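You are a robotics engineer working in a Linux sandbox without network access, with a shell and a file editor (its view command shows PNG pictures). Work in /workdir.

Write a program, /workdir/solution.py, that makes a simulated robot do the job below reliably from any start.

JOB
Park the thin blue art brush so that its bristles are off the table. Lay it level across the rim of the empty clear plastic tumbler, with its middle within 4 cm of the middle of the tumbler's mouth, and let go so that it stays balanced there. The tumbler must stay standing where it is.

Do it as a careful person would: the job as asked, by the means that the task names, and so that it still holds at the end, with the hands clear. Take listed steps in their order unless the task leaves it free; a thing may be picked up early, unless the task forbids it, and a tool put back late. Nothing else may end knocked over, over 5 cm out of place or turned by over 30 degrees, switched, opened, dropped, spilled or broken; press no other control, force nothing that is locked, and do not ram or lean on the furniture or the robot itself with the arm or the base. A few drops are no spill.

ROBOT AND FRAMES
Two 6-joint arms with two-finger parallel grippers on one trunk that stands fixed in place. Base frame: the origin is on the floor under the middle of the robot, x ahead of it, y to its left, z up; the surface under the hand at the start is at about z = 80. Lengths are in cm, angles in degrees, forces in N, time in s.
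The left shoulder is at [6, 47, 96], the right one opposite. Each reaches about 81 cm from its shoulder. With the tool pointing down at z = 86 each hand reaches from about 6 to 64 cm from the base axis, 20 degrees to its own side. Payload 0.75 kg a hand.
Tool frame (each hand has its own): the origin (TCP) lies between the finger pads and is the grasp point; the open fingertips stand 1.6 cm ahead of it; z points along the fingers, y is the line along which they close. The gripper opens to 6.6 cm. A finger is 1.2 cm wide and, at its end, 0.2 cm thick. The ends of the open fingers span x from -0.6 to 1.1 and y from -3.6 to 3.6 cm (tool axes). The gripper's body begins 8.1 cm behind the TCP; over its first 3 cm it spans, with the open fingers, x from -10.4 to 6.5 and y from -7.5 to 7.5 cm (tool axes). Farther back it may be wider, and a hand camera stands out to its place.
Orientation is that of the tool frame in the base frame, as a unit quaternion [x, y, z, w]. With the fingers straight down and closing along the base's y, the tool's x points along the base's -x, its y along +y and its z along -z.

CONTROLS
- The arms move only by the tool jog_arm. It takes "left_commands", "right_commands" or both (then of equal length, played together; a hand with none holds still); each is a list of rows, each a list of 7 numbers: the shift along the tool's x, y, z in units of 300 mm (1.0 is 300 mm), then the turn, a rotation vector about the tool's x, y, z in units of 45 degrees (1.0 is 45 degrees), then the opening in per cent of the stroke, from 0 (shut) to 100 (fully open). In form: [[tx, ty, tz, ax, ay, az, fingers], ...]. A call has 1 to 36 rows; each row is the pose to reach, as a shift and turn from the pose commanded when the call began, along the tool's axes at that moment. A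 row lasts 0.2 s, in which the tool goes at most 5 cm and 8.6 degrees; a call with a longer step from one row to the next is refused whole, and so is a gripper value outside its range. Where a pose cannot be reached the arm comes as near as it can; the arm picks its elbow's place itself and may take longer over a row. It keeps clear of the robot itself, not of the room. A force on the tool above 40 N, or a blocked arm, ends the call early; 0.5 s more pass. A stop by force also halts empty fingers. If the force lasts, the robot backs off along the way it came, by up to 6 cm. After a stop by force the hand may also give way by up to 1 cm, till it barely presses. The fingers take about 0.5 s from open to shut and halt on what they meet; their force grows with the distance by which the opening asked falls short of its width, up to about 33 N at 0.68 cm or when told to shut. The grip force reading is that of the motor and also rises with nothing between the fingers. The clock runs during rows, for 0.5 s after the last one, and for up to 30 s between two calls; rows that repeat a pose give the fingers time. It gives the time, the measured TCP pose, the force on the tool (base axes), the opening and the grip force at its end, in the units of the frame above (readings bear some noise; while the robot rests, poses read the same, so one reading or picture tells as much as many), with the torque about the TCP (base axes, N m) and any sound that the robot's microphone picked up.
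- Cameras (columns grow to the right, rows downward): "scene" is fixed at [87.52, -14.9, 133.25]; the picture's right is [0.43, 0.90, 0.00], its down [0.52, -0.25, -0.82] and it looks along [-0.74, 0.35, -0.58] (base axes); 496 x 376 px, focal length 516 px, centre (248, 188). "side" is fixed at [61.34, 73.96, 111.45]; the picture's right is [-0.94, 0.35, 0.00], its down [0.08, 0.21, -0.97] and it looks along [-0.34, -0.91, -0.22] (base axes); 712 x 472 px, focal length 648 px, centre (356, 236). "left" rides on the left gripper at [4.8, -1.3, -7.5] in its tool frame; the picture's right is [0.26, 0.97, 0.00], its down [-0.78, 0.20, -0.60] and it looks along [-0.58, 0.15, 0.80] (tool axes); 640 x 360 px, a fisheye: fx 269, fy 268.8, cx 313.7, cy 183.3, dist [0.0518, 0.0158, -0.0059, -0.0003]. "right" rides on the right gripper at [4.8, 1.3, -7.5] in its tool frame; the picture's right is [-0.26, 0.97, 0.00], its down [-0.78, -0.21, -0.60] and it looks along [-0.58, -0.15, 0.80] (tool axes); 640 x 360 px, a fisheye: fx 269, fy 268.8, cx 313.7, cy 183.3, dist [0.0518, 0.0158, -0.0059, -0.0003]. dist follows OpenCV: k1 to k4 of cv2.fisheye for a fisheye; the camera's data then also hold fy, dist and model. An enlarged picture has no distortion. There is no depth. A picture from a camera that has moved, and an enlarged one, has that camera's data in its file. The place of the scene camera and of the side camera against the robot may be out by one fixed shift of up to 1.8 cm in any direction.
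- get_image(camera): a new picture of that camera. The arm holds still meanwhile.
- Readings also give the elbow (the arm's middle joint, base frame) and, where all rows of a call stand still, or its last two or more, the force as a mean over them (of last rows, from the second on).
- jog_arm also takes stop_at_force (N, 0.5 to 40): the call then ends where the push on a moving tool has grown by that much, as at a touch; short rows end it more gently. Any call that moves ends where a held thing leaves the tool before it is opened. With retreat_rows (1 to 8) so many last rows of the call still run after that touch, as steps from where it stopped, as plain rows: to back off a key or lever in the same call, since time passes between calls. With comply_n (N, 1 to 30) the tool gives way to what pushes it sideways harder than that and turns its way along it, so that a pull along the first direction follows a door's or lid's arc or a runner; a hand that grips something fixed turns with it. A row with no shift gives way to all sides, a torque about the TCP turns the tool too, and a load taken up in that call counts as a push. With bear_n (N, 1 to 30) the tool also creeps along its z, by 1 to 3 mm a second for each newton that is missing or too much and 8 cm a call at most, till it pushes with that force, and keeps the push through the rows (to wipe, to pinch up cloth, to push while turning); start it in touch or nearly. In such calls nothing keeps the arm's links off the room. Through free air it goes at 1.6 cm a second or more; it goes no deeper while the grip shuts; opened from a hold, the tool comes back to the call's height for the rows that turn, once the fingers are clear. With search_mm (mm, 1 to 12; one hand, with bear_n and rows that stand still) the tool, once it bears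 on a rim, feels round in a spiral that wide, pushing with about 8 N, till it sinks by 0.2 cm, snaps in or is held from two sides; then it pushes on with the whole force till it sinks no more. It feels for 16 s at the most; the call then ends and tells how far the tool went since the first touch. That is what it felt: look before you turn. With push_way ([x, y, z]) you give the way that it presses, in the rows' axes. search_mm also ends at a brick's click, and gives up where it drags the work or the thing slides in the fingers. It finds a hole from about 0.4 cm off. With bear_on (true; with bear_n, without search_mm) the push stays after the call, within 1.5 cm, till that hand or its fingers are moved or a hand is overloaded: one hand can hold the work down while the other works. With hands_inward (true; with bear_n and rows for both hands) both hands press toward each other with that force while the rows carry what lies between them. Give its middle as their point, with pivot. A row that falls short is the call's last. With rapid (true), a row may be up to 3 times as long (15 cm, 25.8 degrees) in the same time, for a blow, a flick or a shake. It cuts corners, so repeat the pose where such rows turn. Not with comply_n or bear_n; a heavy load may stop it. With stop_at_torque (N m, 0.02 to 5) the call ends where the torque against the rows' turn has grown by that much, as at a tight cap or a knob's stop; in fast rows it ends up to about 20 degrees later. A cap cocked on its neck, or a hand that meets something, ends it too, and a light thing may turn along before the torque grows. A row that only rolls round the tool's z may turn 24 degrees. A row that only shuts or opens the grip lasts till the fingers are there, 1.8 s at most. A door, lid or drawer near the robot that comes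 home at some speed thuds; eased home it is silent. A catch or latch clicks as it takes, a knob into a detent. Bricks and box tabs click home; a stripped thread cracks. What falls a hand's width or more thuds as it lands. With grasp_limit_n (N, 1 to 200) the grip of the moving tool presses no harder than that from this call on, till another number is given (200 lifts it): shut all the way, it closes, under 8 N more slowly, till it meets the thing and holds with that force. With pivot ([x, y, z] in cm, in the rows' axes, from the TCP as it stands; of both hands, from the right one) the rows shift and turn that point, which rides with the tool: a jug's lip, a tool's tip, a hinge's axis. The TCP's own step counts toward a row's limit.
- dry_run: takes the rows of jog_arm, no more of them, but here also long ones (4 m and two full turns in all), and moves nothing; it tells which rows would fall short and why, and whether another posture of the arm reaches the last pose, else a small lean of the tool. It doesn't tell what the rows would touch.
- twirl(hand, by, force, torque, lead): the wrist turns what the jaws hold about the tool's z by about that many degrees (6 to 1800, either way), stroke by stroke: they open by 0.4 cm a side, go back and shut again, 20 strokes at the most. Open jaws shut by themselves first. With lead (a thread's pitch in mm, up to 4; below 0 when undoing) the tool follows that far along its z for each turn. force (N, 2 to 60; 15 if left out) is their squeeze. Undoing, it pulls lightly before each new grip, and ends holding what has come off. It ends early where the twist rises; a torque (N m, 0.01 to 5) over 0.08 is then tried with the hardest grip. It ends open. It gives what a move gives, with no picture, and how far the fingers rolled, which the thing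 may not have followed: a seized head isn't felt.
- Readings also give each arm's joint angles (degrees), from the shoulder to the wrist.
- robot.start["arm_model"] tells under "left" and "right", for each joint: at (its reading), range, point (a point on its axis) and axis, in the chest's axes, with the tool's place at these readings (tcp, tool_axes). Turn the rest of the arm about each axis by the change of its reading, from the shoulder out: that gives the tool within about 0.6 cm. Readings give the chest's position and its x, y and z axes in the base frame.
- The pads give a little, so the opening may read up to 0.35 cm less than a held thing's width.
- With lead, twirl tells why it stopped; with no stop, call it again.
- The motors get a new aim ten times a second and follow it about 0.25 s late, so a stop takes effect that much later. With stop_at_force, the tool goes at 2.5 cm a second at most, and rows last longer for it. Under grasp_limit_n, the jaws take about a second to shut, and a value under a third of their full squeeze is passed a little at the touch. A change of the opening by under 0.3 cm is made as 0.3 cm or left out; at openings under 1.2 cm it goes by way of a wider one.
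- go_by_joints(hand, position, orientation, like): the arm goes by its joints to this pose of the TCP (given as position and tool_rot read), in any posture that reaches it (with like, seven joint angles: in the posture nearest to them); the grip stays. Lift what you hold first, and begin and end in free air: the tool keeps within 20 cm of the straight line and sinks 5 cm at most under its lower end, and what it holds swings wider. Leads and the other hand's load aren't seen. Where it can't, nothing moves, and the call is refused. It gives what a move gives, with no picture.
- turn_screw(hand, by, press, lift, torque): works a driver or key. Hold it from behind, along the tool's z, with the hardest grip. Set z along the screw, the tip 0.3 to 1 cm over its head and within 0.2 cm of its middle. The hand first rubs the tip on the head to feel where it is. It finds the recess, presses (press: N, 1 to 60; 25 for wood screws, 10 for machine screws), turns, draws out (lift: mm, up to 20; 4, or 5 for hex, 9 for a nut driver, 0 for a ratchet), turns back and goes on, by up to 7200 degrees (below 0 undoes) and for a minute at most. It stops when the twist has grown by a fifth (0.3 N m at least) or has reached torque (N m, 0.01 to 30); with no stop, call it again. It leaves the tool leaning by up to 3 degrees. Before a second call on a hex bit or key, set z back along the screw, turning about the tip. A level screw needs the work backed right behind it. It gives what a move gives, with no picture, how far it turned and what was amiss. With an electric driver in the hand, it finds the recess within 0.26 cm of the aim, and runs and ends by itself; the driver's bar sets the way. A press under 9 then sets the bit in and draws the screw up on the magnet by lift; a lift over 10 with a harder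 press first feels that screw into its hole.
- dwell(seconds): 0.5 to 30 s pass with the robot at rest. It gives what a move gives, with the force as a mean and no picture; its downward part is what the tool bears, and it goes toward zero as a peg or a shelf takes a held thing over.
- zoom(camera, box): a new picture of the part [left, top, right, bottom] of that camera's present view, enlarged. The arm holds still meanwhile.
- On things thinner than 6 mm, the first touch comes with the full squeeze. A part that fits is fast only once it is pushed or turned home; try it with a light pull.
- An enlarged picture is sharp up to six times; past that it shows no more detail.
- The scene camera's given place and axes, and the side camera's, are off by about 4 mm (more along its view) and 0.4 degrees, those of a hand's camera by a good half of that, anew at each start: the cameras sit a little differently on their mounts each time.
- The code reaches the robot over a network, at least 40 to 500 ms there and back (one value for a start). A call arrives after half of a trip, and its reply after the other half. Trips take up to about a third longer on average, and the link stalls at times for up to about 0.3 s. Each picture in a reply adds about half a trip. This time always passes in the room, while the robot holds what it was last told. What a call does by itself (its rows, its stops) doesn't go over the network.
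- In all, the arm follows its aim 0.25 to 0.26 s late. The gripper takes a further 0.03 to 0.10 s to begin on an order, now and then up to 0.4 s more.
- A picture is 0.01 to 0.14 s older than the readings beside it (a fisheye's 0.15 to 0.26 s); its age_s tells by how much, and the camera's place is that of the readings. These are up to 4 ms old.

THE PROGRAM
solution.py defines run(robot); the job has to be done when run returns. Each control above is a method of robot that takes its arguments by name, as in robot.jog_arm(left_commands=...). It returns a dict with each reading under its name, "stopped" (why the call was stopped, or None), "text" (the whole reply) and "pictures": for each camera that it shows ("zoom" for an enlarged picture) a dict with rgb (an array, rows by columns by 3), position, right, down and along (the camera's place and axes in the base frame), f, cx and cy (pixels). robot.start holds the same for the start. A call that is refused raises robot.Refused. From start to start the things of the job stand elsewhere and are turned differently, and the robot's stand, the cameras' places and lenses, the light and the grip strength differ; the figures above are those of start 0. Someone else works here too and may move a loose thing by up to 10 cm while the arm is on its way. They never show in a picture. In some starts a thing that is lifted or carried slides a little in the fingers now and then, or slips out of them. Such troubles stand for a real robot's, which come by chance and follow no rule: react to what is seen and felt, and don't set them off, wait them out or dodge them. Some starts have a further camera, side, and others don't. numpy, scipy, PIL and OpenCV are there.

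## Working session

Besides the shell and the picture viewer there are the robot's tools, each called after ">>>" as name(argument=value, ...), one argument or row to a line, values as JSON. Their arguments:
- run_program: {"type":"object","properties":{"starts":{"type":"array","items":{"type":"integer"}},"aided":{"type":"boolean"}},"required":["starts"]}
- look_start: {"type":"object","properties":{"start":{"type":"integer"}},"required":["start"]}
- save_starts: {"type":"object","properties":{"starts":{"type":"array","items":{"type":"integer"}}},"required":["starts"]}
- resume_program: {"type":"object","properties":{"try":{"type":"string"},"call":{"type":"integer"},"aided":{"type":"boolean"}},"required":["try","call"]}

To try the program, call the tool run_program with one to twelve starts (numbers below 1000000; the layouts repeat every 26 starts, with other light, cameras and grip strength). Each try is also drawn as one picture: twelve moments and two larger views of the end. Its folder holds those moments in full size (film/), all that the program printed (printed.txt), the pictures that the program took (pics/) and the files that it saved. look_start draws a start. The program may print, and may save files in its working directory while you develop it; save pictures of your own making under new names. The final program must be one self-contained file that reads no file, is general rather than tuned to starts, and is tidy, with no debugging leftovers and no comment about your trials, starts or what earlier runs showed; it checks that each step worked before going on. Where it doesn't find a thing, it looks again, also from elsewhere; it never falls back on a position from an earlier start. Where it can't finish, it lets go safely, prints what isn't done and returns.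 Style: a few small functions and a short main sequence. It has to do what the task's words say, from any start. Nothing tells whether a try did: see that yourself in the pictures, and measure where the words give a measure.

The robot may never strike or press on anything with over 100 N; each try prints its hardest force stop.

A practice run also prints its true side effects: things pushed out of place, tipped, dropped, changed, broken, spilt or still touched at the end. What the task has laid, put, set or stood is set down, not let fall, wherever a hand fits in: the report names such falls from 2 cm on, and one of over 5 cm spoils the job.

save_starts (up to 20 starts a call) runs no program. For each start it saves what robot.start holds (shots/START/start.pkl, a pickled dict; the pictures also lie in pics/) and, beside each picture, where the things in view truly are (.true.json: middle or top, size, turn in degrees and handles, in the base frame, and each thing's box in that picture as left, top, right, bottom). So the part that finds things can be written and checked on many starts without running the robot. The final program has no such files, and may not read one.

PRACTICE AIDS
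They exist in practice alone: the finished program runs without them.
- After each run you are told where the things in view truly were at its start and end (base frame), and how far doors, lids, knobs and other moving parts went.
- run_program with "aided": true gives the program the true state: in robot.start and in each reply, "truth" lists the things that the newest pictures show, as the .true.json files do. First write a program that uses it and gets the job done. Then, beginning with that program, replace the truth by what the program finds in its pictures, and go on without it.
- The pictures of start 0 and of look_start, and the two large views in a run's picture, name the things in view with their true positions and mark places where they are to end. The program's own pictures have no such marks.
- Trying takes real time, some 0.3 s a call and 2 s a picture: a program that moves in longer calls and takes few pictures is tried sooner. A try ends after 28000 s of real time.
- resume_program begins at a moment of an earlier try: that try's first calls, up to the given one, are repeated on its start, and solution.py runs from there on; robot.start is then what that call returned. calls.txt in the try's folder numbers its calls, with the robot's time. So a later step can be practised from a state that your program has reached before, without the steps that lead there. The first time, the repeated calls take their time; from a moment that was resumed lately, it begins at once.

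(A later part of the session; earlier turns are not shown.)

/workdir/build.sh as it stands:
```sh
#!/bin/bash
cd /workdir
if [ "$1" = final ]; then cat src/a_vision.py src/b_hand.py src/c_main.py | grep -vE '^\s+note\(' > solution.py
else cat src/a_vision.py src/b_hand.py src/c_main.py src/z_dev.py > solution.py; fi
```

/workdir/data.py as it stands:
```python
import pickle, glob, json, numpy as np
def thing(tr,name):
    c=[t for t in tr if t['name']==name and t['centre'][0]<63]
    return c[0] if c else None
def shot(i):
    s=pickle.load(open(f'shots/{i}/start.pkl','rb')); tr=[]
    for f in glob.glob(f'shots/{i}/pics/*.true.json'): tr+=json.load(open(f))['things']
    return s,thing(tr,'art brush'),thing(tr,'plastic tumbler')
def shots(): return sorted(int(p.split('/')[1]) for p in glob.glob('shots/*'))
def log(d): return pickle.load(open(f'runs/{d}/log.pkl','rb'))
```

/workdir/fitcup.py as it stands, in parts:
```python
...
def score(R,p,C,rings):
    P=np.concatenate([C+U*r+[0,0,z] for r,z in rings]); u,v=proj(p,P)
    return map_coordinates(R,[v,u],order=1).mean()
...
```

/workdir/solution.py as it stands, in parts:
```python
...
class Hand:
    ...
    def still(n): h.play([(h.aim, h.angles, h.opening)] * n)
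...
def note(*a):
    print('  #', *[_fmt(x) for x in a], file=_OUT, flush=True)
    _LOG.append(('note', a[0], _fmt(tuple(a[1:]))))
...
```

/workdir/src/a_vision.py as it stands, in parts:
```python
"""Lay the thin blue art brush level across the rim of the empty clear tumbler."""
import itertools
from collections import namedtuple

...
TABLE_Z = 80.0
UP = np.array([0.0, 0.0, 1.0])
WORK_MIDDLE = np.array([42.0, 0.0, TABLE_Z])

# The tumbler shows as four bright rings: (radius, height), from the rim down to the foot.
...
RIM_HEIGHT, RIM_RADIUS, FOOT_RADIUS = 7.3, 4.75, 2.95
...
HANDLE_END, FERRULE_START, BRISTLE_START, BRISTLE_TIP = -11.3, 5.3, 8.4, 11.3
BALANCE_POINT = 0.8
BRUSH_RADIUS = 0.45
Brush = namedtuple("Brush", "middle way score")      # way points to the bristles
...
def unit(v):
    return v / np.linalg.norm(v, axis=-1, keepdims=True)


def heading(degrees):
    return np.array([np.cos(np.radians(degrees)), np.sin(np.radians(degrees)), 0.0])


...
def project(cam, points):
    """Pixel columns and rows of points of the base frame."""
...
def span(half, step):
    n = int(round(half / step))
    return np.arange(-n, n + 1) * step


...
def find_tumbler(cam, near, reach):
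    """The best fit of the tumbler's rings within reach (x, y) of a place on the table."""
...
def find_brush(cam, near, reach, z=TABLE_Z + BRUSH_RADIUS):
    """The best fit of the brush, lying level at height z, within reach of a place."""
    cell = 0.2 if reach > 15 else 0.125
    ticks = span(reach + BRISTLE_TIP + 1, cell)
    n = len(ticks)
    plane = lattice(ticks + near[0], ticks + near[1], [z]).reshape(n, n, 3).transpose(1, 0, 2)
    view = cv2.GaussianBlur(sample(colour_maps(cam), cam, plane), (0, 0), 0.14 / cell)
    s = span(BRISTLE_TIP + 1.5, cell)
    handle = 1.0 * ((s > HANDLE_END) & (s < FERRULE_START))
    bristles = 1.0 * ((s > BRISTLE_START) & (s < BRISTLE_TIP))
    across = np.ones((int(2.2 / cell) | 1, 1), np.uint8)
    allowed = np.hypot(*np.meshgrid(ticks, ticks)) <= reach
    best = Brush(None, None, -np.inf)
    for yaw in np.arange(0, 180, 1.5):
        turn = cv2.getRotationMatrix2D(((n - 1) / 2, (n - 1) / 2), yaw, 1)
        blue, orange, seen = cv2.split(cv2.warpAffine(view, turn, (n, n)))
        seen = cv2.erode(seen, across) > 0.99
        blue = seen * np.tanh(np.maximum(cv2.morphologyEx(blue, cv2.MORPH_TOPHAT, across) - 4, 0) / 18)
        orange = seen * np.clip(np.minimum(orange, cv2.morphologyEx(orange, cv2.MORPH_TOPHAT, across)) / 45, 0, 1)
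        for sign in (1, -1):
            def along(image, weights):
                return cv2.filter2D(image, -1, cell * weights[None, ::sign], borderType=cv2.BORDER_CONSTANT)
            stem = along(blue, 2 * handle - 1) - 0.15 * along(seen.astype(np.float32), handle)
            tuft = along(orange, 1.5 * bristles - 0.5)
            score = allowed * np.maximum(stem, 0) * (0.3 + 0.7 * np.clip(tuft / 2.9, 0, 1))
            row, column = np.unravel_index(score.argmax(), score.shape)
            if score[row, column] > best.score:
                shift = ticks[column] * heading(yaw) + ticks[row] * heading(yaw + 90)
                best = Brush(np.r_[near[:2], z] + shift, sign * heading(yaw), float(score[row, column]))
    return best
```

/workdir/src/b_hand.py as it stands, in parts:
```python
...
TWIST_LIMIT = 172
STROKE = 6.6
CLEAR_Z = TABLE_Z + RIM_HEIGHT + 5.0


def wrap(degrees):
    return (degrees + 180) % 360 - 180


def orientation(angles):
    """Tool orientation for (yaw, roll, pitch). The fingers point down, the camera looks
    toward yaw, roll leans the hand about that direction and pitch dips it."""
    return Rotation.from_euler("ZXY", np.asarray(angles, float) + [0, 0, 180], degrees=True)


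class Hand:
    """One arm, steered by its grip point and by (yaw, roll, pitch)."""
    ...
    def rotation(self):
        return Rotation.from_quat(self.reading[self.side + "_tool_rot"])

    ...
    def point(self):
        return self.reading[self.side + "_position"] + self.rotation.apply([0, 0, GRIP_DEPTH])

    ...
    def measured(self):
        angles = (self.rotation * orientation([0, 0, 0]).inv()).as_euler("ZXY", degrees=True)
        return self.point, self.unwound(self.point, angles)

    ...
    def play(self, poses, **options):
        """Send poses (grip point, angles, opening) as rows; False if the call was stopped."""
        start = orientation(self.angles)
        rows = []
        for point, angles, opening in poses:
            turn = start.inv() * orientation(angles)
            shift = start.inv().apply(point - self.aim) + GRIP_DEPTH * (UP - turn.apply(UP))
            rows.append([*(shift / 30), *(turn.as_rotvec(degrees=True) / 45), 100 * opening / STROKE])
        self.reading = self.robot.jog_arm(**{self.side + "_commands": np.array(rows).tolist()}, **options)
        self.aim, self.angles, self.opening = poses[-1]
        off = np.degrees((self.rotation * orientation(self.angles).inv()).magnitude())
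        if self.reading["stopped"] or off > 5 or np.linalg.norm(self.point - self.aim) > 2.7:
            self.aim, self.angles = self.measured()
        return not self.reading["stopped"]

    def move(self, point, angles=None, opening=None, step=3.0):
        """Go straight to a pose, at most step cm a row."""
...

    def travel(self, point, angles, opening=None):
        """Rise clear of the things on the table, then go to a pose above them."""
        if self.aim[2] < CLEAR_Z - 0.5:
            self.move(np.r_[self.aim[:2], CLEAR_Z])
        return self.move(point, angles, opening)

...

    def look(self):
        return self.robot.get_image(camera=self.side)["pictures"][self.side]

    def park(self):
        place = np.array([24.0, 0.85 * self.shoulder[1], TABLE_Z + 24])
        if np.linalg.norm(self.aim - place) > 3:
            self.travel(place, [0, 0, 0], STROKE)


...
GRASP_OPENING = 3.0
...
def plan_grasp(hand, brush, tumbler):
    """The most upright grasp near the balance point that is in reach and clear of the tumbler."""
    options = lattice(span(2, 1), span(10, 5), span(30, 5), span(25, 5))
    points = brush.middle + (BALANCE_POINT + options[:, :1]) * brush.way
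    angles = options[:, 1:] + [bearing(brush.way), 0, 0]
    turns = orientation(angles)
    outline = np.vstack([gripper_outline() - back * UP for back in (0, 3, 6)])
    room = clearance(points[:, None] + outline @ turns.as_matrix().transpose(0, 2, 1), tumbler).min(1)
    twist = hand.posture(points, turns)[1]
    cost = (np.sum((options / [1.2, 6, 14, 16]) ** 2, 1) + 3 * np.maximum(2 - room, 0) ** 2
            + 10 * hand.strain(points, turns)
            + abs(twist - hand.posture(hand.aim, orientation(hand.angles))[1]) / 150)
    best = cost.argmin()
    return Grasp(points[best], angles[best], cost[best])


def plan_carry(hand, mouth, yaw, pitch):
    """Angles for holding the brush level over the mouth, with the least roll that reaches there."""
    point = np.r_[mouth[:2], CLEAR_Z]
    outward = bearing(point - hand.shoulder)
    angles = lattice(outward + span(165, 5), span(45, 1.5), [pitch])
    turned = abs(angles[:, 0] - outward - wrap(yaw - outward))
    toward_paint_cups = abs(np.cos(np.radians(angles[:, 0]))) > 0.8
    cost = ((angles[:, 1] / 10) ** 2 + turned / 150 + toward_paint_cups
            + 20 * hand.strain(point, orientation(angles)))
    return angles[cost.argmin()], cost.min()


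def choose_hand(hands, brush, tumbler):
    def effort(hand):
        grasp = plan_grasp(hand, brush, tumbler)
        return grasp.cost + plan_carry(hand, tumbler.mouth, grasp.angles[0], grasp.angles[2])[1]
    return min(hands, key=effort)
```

>>> run_program(
  starts=[0,3],
  aided=true,
)

```text
start 0: the program ran to its end; ended at 51 s after 34 calls; force stops 1, the hardest at 44 N; side effects: art brush lies in tumbler empty, not on its rim; picture: runs/008_start0/film.png
truly, at the start (base frame, cm): art brush middle [33.4, 9.7, 80.5], turned -92.0 degrees; plastic tumbler middle [52.5, 13.8, 83.6], turned -97.0 degrees
truly, at the end (base frame, cm): art brush middle [33.4, 9.7, 80.5], turned -92.0 degrees; plastic tumbler middle [52.5, 13.8, 83.6], turned -97.0 degrees; paint cup middle [72.8, 29.1, 83.7], turned -90.0 degrees; orange-tipped cup-g stirring stick middle [73.4, 17.3, 85.6], turned 99.0 degrees; paint cup middle [73.1, 18.9, 83.7], turned -90.0 degrees; pink-tipped cup-p stirring stick middle [74.0, 27.8, 85.6], turned 132.0 degrees; paint cup middle [72.1, 10.3, 83.7], turned -90.0 degrees; yellow-tipped cup-p stirring stick middle [74.4, 34.9, 85.4], turned 36.0 degrees; pink-tipped cup-g stirring stick middle [70.8, 3.9, 85.4], turned -12.0 degrees; paint cup middle [75.6, 35.8, 83.7], turned -90.0 degrees; paint cup middle [72.3, 3.6, 83.7], turned -90.0 degrees; paint cup middle [74.7, 43.0, 83.7], turned -90.0 degrees

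start 3: the program ran to its end; ended at 54 s after 34 calls; force stops 1, the hardest at 60 N; side effects: art brush lies in tumbler empty, not on its rim; picture: runs/008_start3/film.png
truly, at the start (base frame, cm): art brush middle [34.8, -8.7, 80.5], turned 82.0 degrees; plastic tumbler middle [47.3, -7.7, 83.6], turned -162.0 degrees; pink-tipped cup-g stirring stick middle [65.8, -1.1, 85.4], turned -12.0 degrees; paint cup middle [67.1, 5.3, 83.7], turned -90.0 degrees; orange-tipped cup-g stirring stick middle [68.4, 12.2, 85.6], turned 99.0 degrees; pink-tipped cup-l stirring stick middle [68.2, -22.5, 85.6], turned -93.0 degrees; paint cup middle [68.1, 13.9, 83.7], turned -90.0 degrees; orange-tipped cup-a stirring stick middle [67.5, -31.1, 85.6], turned -108.0 degrees; orange-tipped cup-l stirring stick middle [66.6, -7.9, 85.4], turned -9.0 degrees; paint cup middle [68.1, -24.2, 83.7], turned -90.0 degrees; paint cup middle [67.3, -1.4, 83.7], turned -90.0 degrees; paint cup middle [68.2, -15.0, 83.7], turned -90.0 degrees; yellow-tipped cup-l stirring stick middle [69.4, -14.2, 85.4], turned -147.0 degrees; paint cup middle [67.0, -32.7, 83.7], turned -90.0 degrees; pink-tipped cup-p stirring stick middle [69.0, 22.8, 85.6], turned 132.0 degrees; paint cup middle [67.8, 24.0, 83.7], turned -90.0 degrees
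truly, at the end (base frame, cm): art brush middle [34.8, -8.7, 80.5], turned 82.0 degrees; plastic tumbler middle [47.3, -7.7, 83.6], turned -162.0 degrees; paint cup middle [67.8, 24.0, 83.7], turned -90.0 degrees; pink-tipped cup-p stirring stick middle [69.0, 22.8, 85.6], turned 132.0 degrees; yellow-tipped cup-p stirring stick middle [69.4, 29.9, 85.4], turned 36.0 degrees; paint cup middle [68.1, 13.9, 83.7], turned -90.0 degrees; orange-tipped cup-g stirring stick middle [68.4, 12.2, 85.6], turned 99.0 degrees; paint cup middle [70.6, 30.8, 83.7], turned -90.0 degrees; paint cup middle [67.1, 5.3, 83.7], turned -90.0 degrees; paint cup middle [69.7, 38.0, 83.7], turned -90.0 degrees; orange-tipped cup-p stirring stick middle [71.0, 38.7, 85.4], turned -150.0 degrees; pink-tipped cup-g stirring stick middle [65.8, -1.1, 85.4], turned -12.0 degrees; plastic tumbler middle [68.1, 46.0, 83.8], turned -90.0 degrees; paint cup middle [67.3, -1.4, 83.7], turned -90.0 degrees; paper cup middle [77.4, 18.8, 83.1], turned -58.0 degrees; paper cup middle [76.4, 11.5, 83.1], turned -82.0 degrees
```

```bash
cd /workdir && cat runs/008_start0/out.txt | cut -c1-150;  cat runs/008_start3/out.txt | cut -c1-150
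```

```text
r t3.3 n13 [24.17, -39.76, 105.18] gap 6.6 F[9.7, 5.1, 5.1] j7 21.0   
l t5.0 n5 [35.91, 23.96, 96.88] gap 2.99 F[1.9, -3.2, 7.0] j7 7.9   
l t6.3 n3 [36.07, 23.95, 89.83] gap 2.99 F[2.2, -1.9, 6.5] j7 7.7   
  # still rows
l t8.3 n6 [36.05, 23.96, 89.69] gap 2.99 F[1.7, -1.7, 6.8] j7 7.7   
  # dwell
dwell
  # dw [36.01 23.99 88.46]
  # still rows
l t14.0 n6 [35.98, 24.0, 89.57] gap 2.99 F[-0.9, -0.9, 4.2] j7 7.7   
  # opening
l t15.7 n4 [35.93, 23.95, 89.54] gap 1.6 F[-0.3, 0.2, 4.2] j7 7.4   
l t17.7 n4 [35.92, 23.96, 89.52] gap 2.99 F[-3.0, 1.4, 3.7] j7 7.4   
l t18.7 n1 [36.12, 23.8, 87.86] gap 2.99 F[2.4, -2.2, 6.6] j7 7.4   
  # opening
l t20.5 n4 [36.04, 23.87, 87.61] gap 1.6 F[2.9, -1.8, 6.1] j7 7.4   
l t22.4 n4 [36.0, 23.9, 87.57] gap 2.99 F[2.8, -2.0, 4.1] j7 7.4   
l t23.6 n2 [36.22, 23.78, 84.87] gap 2.99 F[2.3, -1.5, 6.5] j7 7.5   
  # bear 5
l t25.5 n6 [36.16, 23.78, 83.38] gap 2.99 F[1.2, -1.5, 5.6] j7 7.5 bear  
l t27.5 n6 [36.2, 23.76, 82.04] gap 2.99 F[2.9, -2.0, 6.1] j7 7.5 bear  
l t29.7 n6 [36.28, 23.74, 81.65] gap 2.99 F[2.4, -1.1, 11.6] j7 7.4 bear  
l t31.9 n6 [36.27, 23.74, 81.65] gap 2.99 F[3.2, -1.1, 11.8] j7 7.4 bear  
  # still
l t33.5 n4 [36.27, 23.74, 81.65] gap 2.99 F[3.0, -2.2, 12.1] j7 7.4   
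  # up
l t34.5 n1 [36.19, 23.8, 81.66] gap 2.99 F[1.3, 0.0, -2.3] j7 7.6   
l t35.4 n1 [35.75, 24.11, 81.65] gap 2.99 F[2.9, -2.7, -7.1] j7 7.6   
l t36.4 n1 [35.53, 24.29, 81.97] gap 2.99 F[0.1, 0.2, -9.4] j7 7.6   
l t37.3 n1 [35.49, 24.32, 82.59] gap 2.99 F[-2.3, 0.8, -10.9] j7 7.5   
l t38.3 n1 [35.49, 24.31, 83.36] gap 2.99 F[-0.6, 1.8, -9.9] j7 7.5   
l t39.3 n1 [35.53, 24.3, 84.11] gap 2.99 F[-1.8, -0.2, -9.7] j7 7.5   
  # down
l t40.3 n1 [35.67, 24.19, 84.15] gap 2.99 F[0.6, -0.7, -2.9] j7 7.5   
l t41.2 n1 [35.93, 23.95, 84.14] gap 2.99 F[1.8, -1.5, 2.2] j7 7.5   
l t42.1 n1 [36.2, 23.8, 83.93] gap 2.99 F[2.7, -1.4, 6.8] j7 7.5   
l t43.1 n1 [36.17, 23.84, 83.38] gap 2.99 F[3.1, -2.2, 6.1] j7 7.5   
l t44.1 n1 [36.22, 23.76, 82.8] gap 2.99 F[2.8, -2.5, 6.6] j7 7.5   
l t45.1 n1 [36.22, 23.82, 82.14] gap 2.99 F[3.8, -2.1, 6.9] j7 7.5   
l t46.1 n1 [36.18, 23.82, 81.64] gap 2.99 F[3.2, -2.0, 11.9] j7 7.5   
l t47.0 n1 [36.2, 23.81, 81.62] gap 2.96 F[-2.5, 2.2, 25.3] j7 7.1   
l t48.3 n1 [36.19, 23.8, 81.64] gap 2.99 F[-2.5, 2.2, 1.5] j7 6.8  stopped in row 1 (left hand): the force on the tool passed its limit at 44 N (the r
l t49.3 n1 [36.2, 23.79, 81.64] gap 2.99 F[-0.2, 0.5, 13.8] j7 6.8   stops so far: 1, the hardest at 44 N
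l t51.3 n6 [35.75, 24.12, 94.93] gap 2.99 F[-0.1, 0.6, -9.5] j7 6.9   stops so far: 1, the hardest at 44 N
r t2.4 n8 [24.25, -39.67, 105.11] gap 6.59 F[8.1, 4.6, 4.2] j7 21.6   
l t4.2 n5 [36.01, 23.76, 95.65] gap 3.0 F[12.4, -9.9, 1.4] j7 7.7   
l t5.7 n3 [36.09, 23.87, 89.94] gap 3.0 F[1.4, -1.2, 6.0] j7 7.3   
  # still rows
l t7.8 n6 [36.02, 23.92, 89.84] gap 3.0 F[0.9, -1.3, 5.9] j7 7.3   
  # dwell
dwell
  # dw [36.00 23.96 88.57]
  # still rows
l t13.9 n6 [35.98, 23.99, 89.69] gap 3.0 F[-1.6, 1.0, 4.7] j7 7.3   
  # opening
l t15.7 n4 [35.97, 23.98, 89.66] gap 1.59 F[-2.1, 1.3, 3.8] j7 7.3   
l t17.8 n4 [35.99, 24.0, 89.65] gap 3.0 F[-1.5, 1.0, -0.5] j7 7.3   
l t18.9 n1 [36.2, 23.83, 88.02] gap 3.0 F[1.8, -1.3, 6.0] j7 7.4   
  # opening
l t20.8 n4 [36.1, 23.88, 87.73] gap 1.59 F[-4.0, 4.9, 1.0] j7 7.5   
l t23.0 n4 [36.12, 23.91, 87.72] gap 3.0 F[-0.7, 0.1, 0.3] j7 7.6   
l t24.3 n2 [36.29, 23.78, 84.9] gap 3.0 F[2.1, -0.9, 6.5] j7 7.6   
  # bear 5
l t26.4 n6 [36.24, 23.79, 83.45] gap 3.0 F[2.4, -1.7, 6.7] j7 7.7 bear  
l t28.4 n6 [36.32, 23.72, 82.07] gap 3.0 F[2.3, -1.1, 6.6] j7 7.7 bear  
l t30.5 n6 [36.32, 23.73, 81.64] gap 3.02 F[-0.8, 2.0, 14.4] j7 7.7 bear  
l t32.6 n6 [36.31, 23.74, 81.64] gap 3.0 F[0.1, 1.2, 11.3] j7 7.7 bear  
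  # still
l t34.3 n4 [36.31, 23.74, 81.64] gap 3.0 F[0.7, 1.7, 12.2] j7 7.7   
  # up
l t35.3 n1 [36.29, 23.75, 81.64] gap 3.0 F[1.2, -1.8, 0.5] j7 7.3   
l t36.4 n1 [35.82, 24.07, 81.64] gap 3.0 F[-1.7, -0.4, -5.7] j7 7.3   
l t37.5 n1 [35.59, 24.26, 81.85] gap 3.0 F[-0.9, -0.6, -9.9] j7 7.3   
l t38.5 n1 [35.56, 24.27, 82.5] gap 3.0 F[-0.6, 0.6, -10.1] j7 7.3   
l t39.6 n1 [35.55, 24.27, 83.29] gap 3.0 F[-1.4, 0.8, -9.8] j7 7.3   
l t40.7 n1 [35.62, 24.22, 83.94] gap 3.0 F[-1.3, 1.2, -10.3] j7 7.2   
  # down
l t41.8 n1 [35.79, 24.08, 83.98] gap 3.0 F[3.4, -2.7, -1.9] j7 7.3   
l t42.8 n1 [36.08, 23.89, 84.0] gap 3.0 F[3.5, -3.4, 2.1] j7 7.3   
l t43.9 n1 [36.3, 23.72, 83.89] gap 3.0 F[2.6, -2.6, 6.6] j7 7.3   
l t45.0 n1 [36.33, 23.72, 83.3] gap 3.0 F[1.5, -2.1, 5.8] j7 7.3   
l t46.1 n1 [36.3, 23.7, 82.71] gap 3.0 F[2.1, -1.8, 6.2] j7 7.3   
l t47.1 n1 [36.34, 23.71, 82.05] gap 3.0 F[2.3, -1.7, 6.1] j7 7.3   
l t48.2 n1 [36.35, 23.68, 81.62] gap 3.02 F[1.4, -1.7, 13.3] j7 7.3   
l t49.3 n1 [36.37, 23.68, 81.61] gap 3.02 F[1.6, 1.1, 25.6] j7 7.3   
l t50.4 n1 [36.39, 23.68, 81.61] gap 3.02 F[-4.9, 2.9, 38.9] j7 7.4   
l t51.5 n1 [36.36, 23.69, 81.62] gap 3.0 F[-0.6, 0.5, 1.5] j7 7.8  stopped in row 1 (left hand): the force on the tool passed its limit at 60 N (the r
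l t53.4 n5 [35.83, 24.03, 95.03] gap 3.0 F[-0.7, -0.4, -8.5] j7 7.7   stops so far: 1, the hardest at 60 N
```

```bash
cd /workdir && cat > t_null.py <<'EOF'
import sys; from data import *
exec(open('src/a_vision.py').read())
def erase(cam, pts, w):
    u,v=project(cam,pts[None]); m=np.zeros(cam['rgb'].shape[:2],np.uint8)
    for a,b in zip(u[0],v[0]): cv2.circle(m,(int(round(a)),int(round(b))),w,255,-1)
    c=dict(cam); c['rgb']=cv2.inpaint(np.ascontiguousarray(cam['rgb']),m,3,cv2.INPAINT_TELEA); return c
for i in range(int(sys.argv[1]),int(sys.argv[2])):
    s,b,t=shot(i); o=f'{i}'
    for name in ('scene','side'):
        cam=s['pictures'][name]
        f=find_brush(cam,WORK_MIDDLE,36)
        ok=np.linalg.norm(f.middle-b['centre'])<4
        c=erase(cam,f.middle+np.linspace(-12,12,100)[:,None]*f.way,5) if ok else cam
        n=find_brush(c,WORK_MIDDLE,36)
        T=find_tumbler(cam,WORK_MIDDLE,(20,32)); cup=find_tumbler(cam,[72,0],(8,45))
        o+=f' | {name} {"" if ok else "WRONG"} {f.score:.1f} null {n.score:.1f} @{n.middle[:2].round()} T {T.score:.2f} cups {cup.score:.2f} @{cup.mouth[:2].round()}'
    print(o,flush=True)
EOF
(python3 t_null.py 0 13 > /tmp/n1.txt & python3 t_null.py 13 26 > /tmp/n2.txt; wait); cat /tmp/n1.txt /tmp/n2.txt
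```

```text
0 | scene  7.8 null 0.1 @[67. 19.] T 0.98 cups 0.04 @[65. 20.] | side  4.1 null 1.1 @[69.  7.] T 0.52 cups 0.23 @[ 75. -43.]
1 | scene  7.9 null 0.1 @[ 58. -20.] T 0.90 cups 0.04 @[ 67. -25.] | side WRONG 2.3 null 2.3 @[75.  6.] T 0.83 cups 0.32 @[79. 35.]
2 | scene  11.0 null 3.6 @[76. -4.] T 0.79 cups 0.14 @[76. 28.] | side  2.0 null 1.8 @[58. 22.] T 0.57 cups 0.07 @[66. 20.]
3 | scene  7.5 null 0.0 @[55. -6.] T 0.96 cups 0.06 @[ 64. -12.] | side  6.8 null 2.4 @[21.  4.] T 0.78 cups 0.31 @[79. 32.]
4 | scene  8.7 null 1.1 @[56. 18.] T 0.92 cups 0.16 @[ 67. -27.] | side  6.9 null 2.1 @[65. 16.] T 0.82 cups 0.17 @[72. 39.]
5 | scene  10.8 null 1.3 @[ 75. -15.] T 0.91 cups 0.26 @[ 78. -42.] | side  9.8 null 3.1 @[76. -1.] T 0.54 cups 0.26 @[79. 33.]
6 | scene  6.0 null 0.1 @[ 64. -19.] T 0.98 cups 0.04 @[64. -7.] | side  10.4 null 5.6 @[77.  4.] T 0.70 cups 0.14 @[77.  4.]
7 | scene  8.6 null 0.7 @[73. 19.] T 0.86 cups 0.22 @[ 77. -16.] | side  6.3 null 1.7 @[71. 16.] T 0.63 cups 0.08 @[72. 33.]
8 | scene  8.1 null 1.3 @[76.  8.] T 0.93 cups 0.12 @[71. 11.] | side  6.3 null 2.7 @[67. 17.] T 0.54 cups 0.14 @[71.  3.]
9 | scene  7.2 null 1.0 @[61.  7.] T 0.89 cups 0.10 @[73. -5.] | side  3.5 null 1.1 @[64. 10.] T 0.34 cups 0.12 @[72.  1.]
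10 | scene  6.7 null 0.6 @[ 55. -30.] T 0.94 cups 0.01 @[ 63. -36.] | side  9.1 null 0.8 @[ 65. -19.] T 0.78 cups 0.11 @[ 66. -14.]
11 | scene  4.0 null 0.8 @[58. 31.] T 0.86 cups 0.02 @[64. 23.] | side  9.7 null 2.2 @[22.  6.] T 0.91 cups 0.14 @[ 71. -43.]
12 | scene  4.0 null 0.2 @[61. 15.] T 0.96 cups 0.01 @[68. 25.] | side  10.4 null 1.9 @[69. -6.] T 0.73 cups 0.24 @[ 73. -19.]
13 | scene  10.7 null 1.8 @[72. -1.] T 0.88 cups 0.19 @[ 67. -30.] | side  8.6 null 2.8 @[65.  5.] T 0.83 cups 0.22 @[70. 31.]
14 | scene  8.4 null 1.6 @[21. 29.] T 0.97 cups 0.23 @[ 79. -29.] | side  9.2 null 0.1 @[57. 11.] T 0.98 cups 0.03 @[ 66. -11.]
15 | scene  9.7 null 0.1 @[55.  8.] T 0.89 cups 0.01 @[ 64. -24.] | side  7.7 null 3.3 @[65.  6.] T 0.72 cups 0.12 @[69. 32.]
16 | scene  5.7 null 0.1 @[ 53. -22.] T 0.87 cups 0.00 @[ 64. -45.] | side  9.6 null 0.3 @[ 69. -17.] T 0.63 cups 0.11 @[ 70. -38.]
17 | scene  10.4 null 2.8 @[ 66. -14.] T 0.95 cups 0.20 @[66. -7.] | side  4.2 null 2.5 @[65. -3.] T 0.81 cups 0.30 @[68. 43.]
18 | scene  7.3 null 0.1 @[57. 19.] T 0.82 cups 0.01 @[ 64. -27.] | side  8.7 null 2.7 @[ 68. -24.] T 0.71 cups 0.22 @[ 69. -27.]
19 | scene  10.1 null 1.3 @[70. -5.] T 0.94 cups 0.21 @[67. -7.] | side  9.6 null 3.7 @[65. 13.] T 0.23 cups 0.24 @[65. 45.]
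20 | scene  4.4 null 2.0 @[70. 12.] T 1.00 cups 0.22 @[69. 17.] | side  8.4 null 3.3 @[65. 15.] T 0.77 cups 0.30 @[69. 42.]
21 | scene  3.4 null 0.5 @[64.  4.] T 0.83 cups 0.14 @[68. -6.] | side  9.5 null 0.8 @[68.  5.] T 0.94 cups 0.07 @[64. 13.]
22 | scene  9.8 null 0.1 @[48. 32.] T 0.89 cups 0.00 @[ 64. -21.] | side  5.3 null 1.8 @[ 69. -24.] T 0.83 cups 0.22 @[ 72. -43.]
23 | scene  6.8 null 0.5 @[64. 18.] T 0.93 cups 0.13 @[67.  2.] | side  2.9 null 1.8 @[64. 14.] T 0.62 cups 0.12 @[67.  9.]
24 | scene  10.5 null 1.1 @[71. -1.] T 0.91 cups 0.29 @[76.  0.] | side  1.2 null 0.1 @[53. 17.] T 0.75 cups 0.01 @[64. -4.]
25 | scene  7.7 null 0.0 @[39. 36.] T 0.93 cups 0.02 @[65. 12.] | side  8.9 null 2.2 @[73.  9.] T 0.91 cups 0.19 @[76. 45.]
```

```bash
cd /workdir && cat > t_reach.py <<'EOF'
from data import *
rng=np.random.default_rng(0)
S={'l':np.array([6,47.]),'r':np.array([6,-47.])}
def lean(d,z):
    for a in range(0,60):
        w=np.array([d-21.15*np.sin(np.radians(a)), z+21.15*np.cos(np.radians(a))-96])
        if np.linalg.norm(w)<=58.5: return a
    return 60
for i in range(26):
    s,b,t=shot(i); B=np.array(b['centre'][:2]); T=np.array(t['centre'][:2])
    print(i,B,b['yaw'],T,'dist %.0f'%np.linalg.norm(B-T),{k:(lean(np.linalg.norm(B-S[k]),80.45),lean(np.linalg.norm(T-S[k]),92.3)) for k in S})
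EOF
python3 t_reach.py
```

```text
0 [33.4  9.7] -92.0 [52.5 13.8] dist 20 {'l': (0, 4), 'r': (13, 60)}
1 [ 39.6 -12.9] -153.0 [47.5  0.6] dist 16 {'l': (30, 17), 'r': (0, 20)}
2 [34.5 19. ] 90.0 [44.9  9.3] dist 14 {'l': (0, 0), 'r': (40, 34)}
3 [34.8 -8.7] 82.0 [47.3 -7.7] dist 13 {'l': (13, 34), 'r': (0, 4)}
4 [31.1  2.7] 148.0 [46.9  4.1] dist 16 {'l': (0, 10), 'r': (0, 26)}
5 [25.2  3.2] -96.0 [37.3  2.9] dist 12 {'l': (0, 0), 'r': (0, 9)}
6 [34.5  5.7] 55.0 [52.4  5.8] dist 18 {'l': (0, 17), 'r': (5, 39)}
7 [32.3  9.5] -112.0 [45.5 11.5] dist 13 {'l': (0, 0), 'r': (12, 40)}
8 [42.4  0.5] 119.0 [54.  5.] dist 12 {'l': (3, 21), 'r': (5, 41)}
9 [ 43.4 -14.3] -176.0 [53.6 -1.8] dist 16 {'l': (40, 33), 'r': (0, 26)}
10 [ 35.3 -13.3] 56.0 [49. -5.] dist 16 {'l': (25, 31), 'r': (0, 12)}
11 [34.7 -2.3] 105.0 [46.6 -1.7] dist 12 {'l': (0, 20), 'r': (0, 14)}
12 [33.3 10.3] 79.0 [44.7 10.5] dist 11 {'l': (0, 0), 'r': (15, 36)}
13 [33.1  2.4] 121.0 [47.3  7.7] dist 15 {'l': (0, 4), 'r': (0, 34)}
14 [32.2 10.2] -144.0 [38.8 -4.3] dist 16 {'l': (0, 14), 'r': (13, 0)}
15 [33.5 -7.2] -98.0 [46.7  5.2] dist 18 {'l': (7, 7), 'r': (0, 28)}
16 [36.5  1.9] 90.0 [44.3 -6.5] dist 11 {'l': (0, 27), 'r': (0, 0)}
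17 [42.4  5.5] 174.0 [ 45.6 -10.7] dist 17 {'l': (0, 38), 'r': (16, 0)}
18 [37.4 -1.3] 74.0 [49.  -3.2] dist 12 {'l': (0, 27), 'r': (0, 15)}
19 [ 44.4 -12.9] 19.0 [44.3  7.6] dist 21 {'l': (37, 0), 'r': (0, 29)}
20 [36.5 -2.6] 105.0 [46. -3.] dist 10 {'l': (0, 22), 'r': (0, 10)}
21 [33.8  0.8] -67.0 [45.2 12.8] dist 17 {'l': (0, 0), 'r': (0, 43)}
22 [36.7 10.2] 116.0 [49.3 -2.1] dist 18 {'l': (0, 26), 'r': (19, 18)}
23 [32.3  8.8] 122.0 [47.6 -0.4] dist 18 {'l': (0, 19), 'r': (10, 18)}
24 [30.5  7. ] 76.0 [44.5 15.9] dist 17 {'l': (0, 0), 'r': (3, 50)}
25 [36.  -9.7] 102.0 [49.5  0.5] dist 17 {'l': (17, 21), 'r': (0, 23)}
```

```bash
cd /workdir && python3 - <<'EOF'
import re
s=open('src/a_vision.py').read()
s=s.replace("import itertools\n","")
s=s.replace("WORK_MIDDLE = np.array([42.0, 0.0, TABLE_Z])\n","WORK_MIDDLE, WORK_REACH = np.array([40.0, 0.0, TABLE_Z]), (22, 32)\n")
s=s.replace('''    """The best fit of the brush, lying level at height z, within reach of a place."""
    cell = 0.2 if reach > 15 else 0.125
    ticks = span(reach + BRISTLE_TIP + 1, cell)
''','''    """The best fit of the brush, lying level at height z, within reach (x, y) of a place."""
    cell = 0.2 if max(reach) > 8 else 0.125
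    ticks = span(np.hypot(*reach) + BRISTLE_TIP + 1, cell)
''')
s=s.replace('''    allowed = np.hypot(*np.meshgrid(ticks, ticks)) <= reach
''','')
s=s.replace('''        turn = cv2.getRotationMatrix2D(''','''        dx, dy = (ticks * heading(yaw)[i] + ticks[:, None] * heading(yaw + 90)[i] for i in (0, 1))
        allowed = (abs(dx) <= reach[0]) & (abs(dy) <= reach[1])
        turn = cv2.getRotationMatrix2D(''')
s=s.replace('''            row, column = np.unravel_index(score.argmax(), score.shape)
            if score[row, column] > best.score:
                shift = ticks[column] * heading(yaw) + ticks[row] * heading(yaw + 90)
                best = Brush(np.r_[near[:2], z] + shift, sign * heading(yaw), float(score[row, column]))
''','''            i = score.argmax()
            if score.flat[i] > best.score:
                middle = np.array([near[0] + dx.flat[i], near[1] + dy.flat[i], z])
                best = Brush(middle, sign * heading(yaw), float(score.flat[i]))
''')
open('src/a_vision.py','w').write(s)

s=open('src/b_hand.py').read()
s=s.replace('''STROKE = 6.6
CLEAR_Z = TABLE_Z + RIM_HEIGHT + 5.0
''','''LAG, ANGLE_LAG = 1.8, 4.0   # the most by which the soft joints trail their command
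STROKE = 6.6
CLEAR_Z = TABLE_Z + RIM_HEIGHT + 6.0
''')
s=s.replace('''        self.aim, self.angles, self.opening = poses[-1]
        off = np.degrees((self.rotation * orientation(self.angles).inv()).magnitude())
        if self.reading["stopped"] or off > 5 or np.linalg.norm(self.point - self.aim) > 2.7:
            self.aim, self.angles = self.measured()
        return not self.reading["stopped"]
''','''        point, angles, self.opening = poses[-1]
        self.aim, self.angles = self.measured()
        if not self.reading["stopped"]:
            self.aim += np.clip(point - self.aim, -LAG, LAG)
            self.angles += np.clip(wrap(angles - self.angles), -ANGLE_LAG, ANGLE_LAG)
        return not self.reading["stopped"]
''')
old=s[s.index('    def travel('):s.index('    def look(')]
new='''    def rise(self):
        """Go straight up until the hand is clear of the things on the table."""
        for _ in range(3):
            if self.point[2] < CLEAR_Z - LAG - 0.2:
                self.move(np.r_[self.aim[:2], CLEAR_Z], step=1.5)

    def travel(self, point, angles, opening=None):
        self.rise()
        return self.move(point, angles, opening)

    def grip(self, *openings, **options):
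        """Pass through these openings, one a row, while the hand stands still."""
        return self.play([(self.aim, self.angles, o) for o in openings], **options)

    def touch_down(self, force, calls):
        """Creep straight down until the hand bears on something; False if it meets nothing."""
        way = orientation(self.angles).inv().apply(-UP).tolist()
        for _ in range(calls):
            before = self.point[2]
            self.grip(*[self.opening] * 6, bear_n=force, push_way=way)
            self.aim[2] = self.point[2] - LAG / 2
            if before - self.point[2] < 0.04 * force:
                return True
        return False

'''
s=s.replace(old,new)
s=s.replace("(options / [1.2, 6, 14, 16])","(options / [1.2, 6, 10, 15])")
s=s.replace("cost = ((angles[:, 1] / 10) ** 2","cost = ((angles[:, 1] / 13) ** 2")
open('src/b_hand.py','w').write(s)
EOF
cat > src/c_main.py <<'EOF'


# ---------------------------------------------------------------- looking

BRUSH_SEEN, BRUSH_SURE = 2.8, 5.0
TUMBLER_SEEN, TUMBLER_SURE = 0.3, 0.55


def fixed_views(robot):
    return (robot.get_image(camera=name)["pictures"][name]
            for name in ("scene", "side") if name in robot.start["pictures"])


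def all_views(robot, hands):
    """Pictures of the table: from the fixed cameras, again with the arms aside, then from each hand."""
    yield from fixed_views(robot)
    for hand in hands:
        hand.park()
    yield from fixed_views(robot)
    for hand in hands:
        side = np.sign(hand.shoulder[1])
        hand.travel(np.array([30.0, 14 * side, TABLE_Z + 24]), [-35 * side, 0, 15], STROKE)
        cam = hand.look()
        hand.park()
        yield cam


def better(a, b):
    return a if a and a.score >= b.score else b


def survey(robot, hands):
    """Find the brush on the table and the tumbler; None for what is not seen."""
    brush = tumbler = None
    for cam in all_views(robot, hands):
        if not tumbler or tumbler.score < TUMBLER_SURE:
            tumbler = better(tumbler, find_tumbler(cam, WORK_MIDDLE, WORK_REACH))
        if not brush or brush.score < BRUSH_SURE:
            brush = better(brush, find_brush(cam, WORK_MIDDLE, WORK_REACH))
        note("survey", brush, tumbler)
        if brush.score >= BRUSH_SURE and tumbler.score >= TUMBLER_SURE:
            break
    return brush if brush.score >= BRUSH_SEEN else None, tumbler if tumbler.score >= 0.4 else None


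def find_again(robot, cam, tumbler):
    """The tumbler, wherever it stands now, from a hand's picture or the fixed cameras; or None."""
    found = find_tumbler(cam, tumbler.mouth, (4, 4))
    if found.score < TUMBLER_SURE:
        found = better(found, find_tumbler(cam, tumbler.mouth, (13, 13)))
    if found.score < TUMBLER_SURE:
        for view in fixed_views(robot):
            found = better(found, find_tumbler(view, WORK_MIDDLE, WORK_REACH))
    return found if found.score >= 0.4 else None


def rests_on_rim(cam, tumbler):
    """Whether this picture shows the brush lying across the middle of the tumbler's mouth."""
    tumbler = find_tumbler(cam, tumbler.mouth, (5, 5))
    brush = find_brush(cam, tumbler.mouth, (6, 6), z=tumbler.mouth[2] + BRUSH_RADIUS)
    note("rests", tumbler, brush, np.linalg.norm((brush.middle - tumbler.mouth)[:2]))
    return (tumbler.score >= TUMBLER_SEEN and brush.score >= BRUSH_SEEN
            and np.linalg.norm((brush.middle - tumbler.mouth)[:2]) < 3.7)


# ---------------------------------------------------------------- the steps

Hold = namedtuple("Hold", "way balance grasp")     # way and balance: in tool axes, from the grip point


def backed_off(grasp, distance):
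    return grasp.point - distance * orientation(grasp.angles).apply(UP)


def still_there(seen, brush, distance):
    return (seen.score >= BRUSH_SEEN and np.linalg.norm(seen.middle - brush.middle) < distance
            and seen.way @ brush.way > np.cos(np.radians(15)))


def hover_over_brush(robot, hand, brush, tumbler):
    """Go above the brush and measure it and the tumbler from there; the brush is None if it is lost."""
    for _ in range(3):
        grasp = plan_grasp(hand, brush, tumbler)
        hand.travel(backed_off(grasp, 15), grasp.angles, STROKE)
        cam = hand.look()
        expected, brush = brush, find_brush(cam, brush.middle, (12, 12))
        tumbler = find_again(robot, cam, tumbler) or tumbler
        note("high", brush, tumbler)
        if still_there(brush, expected, 5):
            return brush, tumbler
        if brush.score < BRUSH_SEEN:
            break
    return None, tumbler


def straddle(hand, brush, grasp):
    """Bring the open fingertips down to the table on both sides of the brush; None if it has moved."""
    along = (grasp.point - brush.middle) @ brush.way
    hand.move(backed_off(grasp, 12), grasp.angles, GRASP_OPENING)
    hand.move(backed_off(grasp, 4))
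    seen = find_brush(hand.look(), brush.middle, (3, 3))
    note("low", seen)
    if not still_there(seen, brush, 2.5):
        return None
    shift = seen.middle + along * seen.way + 1.5 * UP - hand.point
    hand.move(hand.aim + shift, step=1)
    hand.touch_down(force=5, calls=4)
    brush = find_brush(hand.look(), seen.middle, (3, 3))
    off = hand.point - brush.middle - along * brush.way
    note("down", brush, off)
    return brush if still_there(brush, seen, 1.5) and abs(np.cross(off, brush.way)[2]) < 1.0 else None


def pick_up(hand, brush, tumbler):
    """Grasp the brush and lift it clear; returns how it lies in the hand, or None."""
    grasp = plan_grasp(hand, brush, tumbler)
    note("grasp", grasp)
    brush = straddle(hand, brush, grasp)
    if brush:
        hand.grip(2.2, 1.4, 1.4)
        hand.touch_down(force=5, calls=2)
        hand.grip(0, 0, 0, 0, grasp_limit_n=18)
    if not (brush and hand.holding):
        hand.grip(GRASP_OPENING)
        hand.move(hand.aim - 12 * orientation(hand.angles).apply(UP))
        return None
    hand.look()
    way = hand.rotation.inv().apply(brush.way - (brush.way @ tumbler.axis) * tumbler.axis)
    way = unit(way * [1, 0, 1])
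    hold = Hold(way, way * (BALANCE_POINT - (hand.point - brush.middle) @ brush.way), grasp)
    along = np.clip((tumbler.mouth - brush.middle) @ brush.way, HANDLE_END, BRISTLE_TIP)
    away = (brush.middle + along * brush.way - tumbler.mouth) * [1, 1, 0]
    overhang = RIM_RADIUS + 2.5 - np.linalg.norm(away)
    if overhang > 0:
        hand.move(hand.aim + overhang * unit(away) + 3 * UP, step=1.5)
    hand.rise()
    return hold if hand.holding else None


def hover_over_tumbler(hand, hold, tumbler):
    angles, _ = plan_carry(hand, tumbler.mouth, hand.angles[0], hand.angles[2])
    note("carry", angles, hold.way, hold.balance)
    hand.travel(np.r_[(tumbler.mouth - orientation(angles).apply(hold.balance))[:2], CLEAR_Z], angles)


def lay_down(robot, hand, hold, tumbler):
    """Lower the brush onto the rim by sight; returns the tumbler and whether the brush rests on it."""
    hover_over_tumbler(hand, hold, tumbler)
    touched = False
    for _ in range(14):
        if not hand.holding:
            break
        seen = find_tumbler(hand.look(), tumbler.mouth, (4, 4))
        # Leaning fingers need more room on the side they lean to.
        goal = seen.mouth + 1.2 * hand.rotation.apply(UP) * [1, 1, 0]
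        off = hand.point + hand.rotation.apply(hold.balance) - goal
        gap = off @ seen.axis - 0.75
        aside = off - (off @ seen.axis) * seen.axis
        slope = np.degrees(hand.rotation.apply(hold.way) @ seen.axis)
        note("lay", seen, gap, aside, slope)
        if seen.score < TUMBLER_SEEN or np.linalg.norm(aside) > (3.5 if gap > 2 else 1.6):
            hand.rise()
            tumbler, touched = find_again(robot, hand.look(), tumbler) or tumbler, False
            hover_over_tumbler(hand, hold, tumbler)
            continue
        tumbler = seen
        if touched and gap < 1.0:
            return tumbler, True
        if gap > 3.5 or gap > 1.5 and np.linalg.norm(aside) > 0.7:
            hand.move(hand.aim - aside - (gap - 2.6) * tumbler.axis, step=1)
        elif gap > 1.5:
            hand.move(hand.aim - aside - (gap - 0.9) * tumbler.axis, hand.angles + [0, 0, slope], step=0.5)
        else:
            touched = hand.touch_down(force=2, calls=4)
    return tumbler, False


def put_back(hand, hold):
    """Set the brush down where it was taken from."""
    hand.travel(np.r_[hold.grasp.point[:2], CLEAR_Z], hold.grasp.angles)
    hand.move(hold.grasp.point + 2 * UP, step=1.5)
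    hand.touch_down(force=3, calls=6)


def let_go(hand):
    hand.grip(0.5, 0.8, 1.1, 1.4, 1.8, 2.4, 3.0, 3.6, 3.6)
    hand.look()
    hand.rise()


def stays_on_rim(robot, hand, tumbler):
    """Take the hand away and check, from above and from the fixed cameras, that the brush is parked."""
    angles, _ = plan_carry(hand, tumbler.mouth, hand.angles[0], hand.angles[2])
    for back in (0, 4):
        hand.travel(tumbler.mouth + orientation(angles).apply([back, 0, -14]), angles, STROKE)
        from_above = rests_on_rim(hand.look(), tumbler)
        hand.park()
        if from_above == any(rests_on_rim(cam, tumbler) for cam in fixed_views(robot)):
            break
    return from_above


def park_brush(robot, hands, brush, tumbler):
    """One go at the whole job; True if the brush ends balanced on the rim."""
    hand = choose_hand(hands, brush, tumbler)
    hands[hand is hands[0]].park()
    brush, tumbler = hover_over_brush(robot, hand, brush, tumbler)
    hold = brush and pick_up(hand, brush, tumbler)
    if not hold:
        hand.park()
        return False
    tumbler, resting = lay_down(robot, hand, hold, tumbler)
    if hand.holding and not resting:
        put_back(hand, hold)
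    let_go(hand)
    return stays_on_rim(robot, hand, tumbler)


def run(robot):
    hands = [Hand(robot, "left"), Hand(robot, "right")]
    for _ in range(7):
        brush, tumbler = survey(robot, hands)
        if not (brush and tumbler):
            print("Not done: the %s was not found." % ("tumbler" if brush else "brush"))
            return
        if park_brush(robot, hands, brush, tumbler):
            print("Done: the brush lies across the tumbler's rim.")
            return
    print("Not done: the brush does not lie across the tumbler's rim.")
EOF
./build.sh && python3 -m pyflakes solution.py; python3 - <<'EOF'
import sys,time; sys.path.insert(0,'/workdir')
from data import *
exec(open('/workdir/src/a_vision.py').read())
for i in (0,3,21):
    s,b,t=shot(i); t0=time.time(); print(find_brush(s['pictures']['scene'],WORK_MIDDLE,WORK_REACH),b['centre'],b['yaw'],time.time()-t0)
EOF
```

```text
Brush(middle=array([31.50429218,  9.85814123, 80.45      ]), way=array([-0.05233596, -0.99862953, -0.        ]), score=7.691577911376953) [33.4, 9.7, 80.5] -92.0 2.5899524688720703
Brush(middle=array([34.58288014, -8.96966066, 80.45      ]), way=array([0.13052619, 0.99144486, 0.        ]), score=7.415309906005859) [34.8, -8.7, 80.5] 82.0 2.6630287170410156
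Brush(middle=array([33.61481925, -0.26356562, 80.45      ]), way=array([ 0.38268343, -0.92387953, -0.        ]), score=3.3583526611328125) [33.8, 0.8, 80.5] -67.0 3.0133814811706543
python3.13: No module named pyflakes
```

```bash
cd /workdir && cat > rep.py <<'EOF'
import sys,glob,re; from data import *
for d in sorted(glob.glob(f'runs/{sys.argv[1]}_start*'),key=lambda p:int(p.split('start')[1])):
    L=pickle.load(open(d+'/log.pkl','rb'))
    tr=[r['truth'] for n,k,r in L if n in('get_image','start') and 'truth' in r]
    B=[b for b in (thing(t,'art brush') for t in tr) if b]; T=[b for b in (thing(t,'plastic tumbler') for t in tr) if b]
    N=[(k,r) for n,k,r in L if n=='note']
    cnt=lambda x:sum(k==x for k,r in N)
    J=[r for n,k,r in L if n=='jog_arm']
    stops=[r['stopped'][:70] for r in J if r['stopped']]
    o=d[5:]
    if B: o+=' off %.1f z %.1f Tmove %.1f'%(np.linalg.norm(np.subtract(B[-1]['centre'],T[-1]['centre'])[:2]),B[-1]['centre'][2],np.linalg.norm(np.subtract(T[0]['centre'],T[-1]['centre'])))
    o+=f" t{J[-1]['time']:.0f} surv {cnt('survey')} high {cnt('high')} grasp {cnt('grasp')} carry {cnt('carry')} lay {cnt('lay')} rests {cnt('rests')}"
    ang=lambda s,i:' '.join('%.0f'%float(x) for x in re.findall(r'\[(.*?)\]',s)[i].split()[1:])
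    o+=' G '+','.join(ang(r,1) for k,r in N if k=='grasp')+' C '+','.join(ang(r,0) for k,r in N if k=='carry')
    sc=[float(re.search(r'\] ([\d.]+)\)',r).group(1)) for k,r in N if k=='lay']
    if sc: o+=' Tmin %.2f'%min(sc)
    o+=' | '+open(d+'/printed.txt').read().strip()[:30]
    print(o,*stops)
EOF
```

```text
(no output)
```

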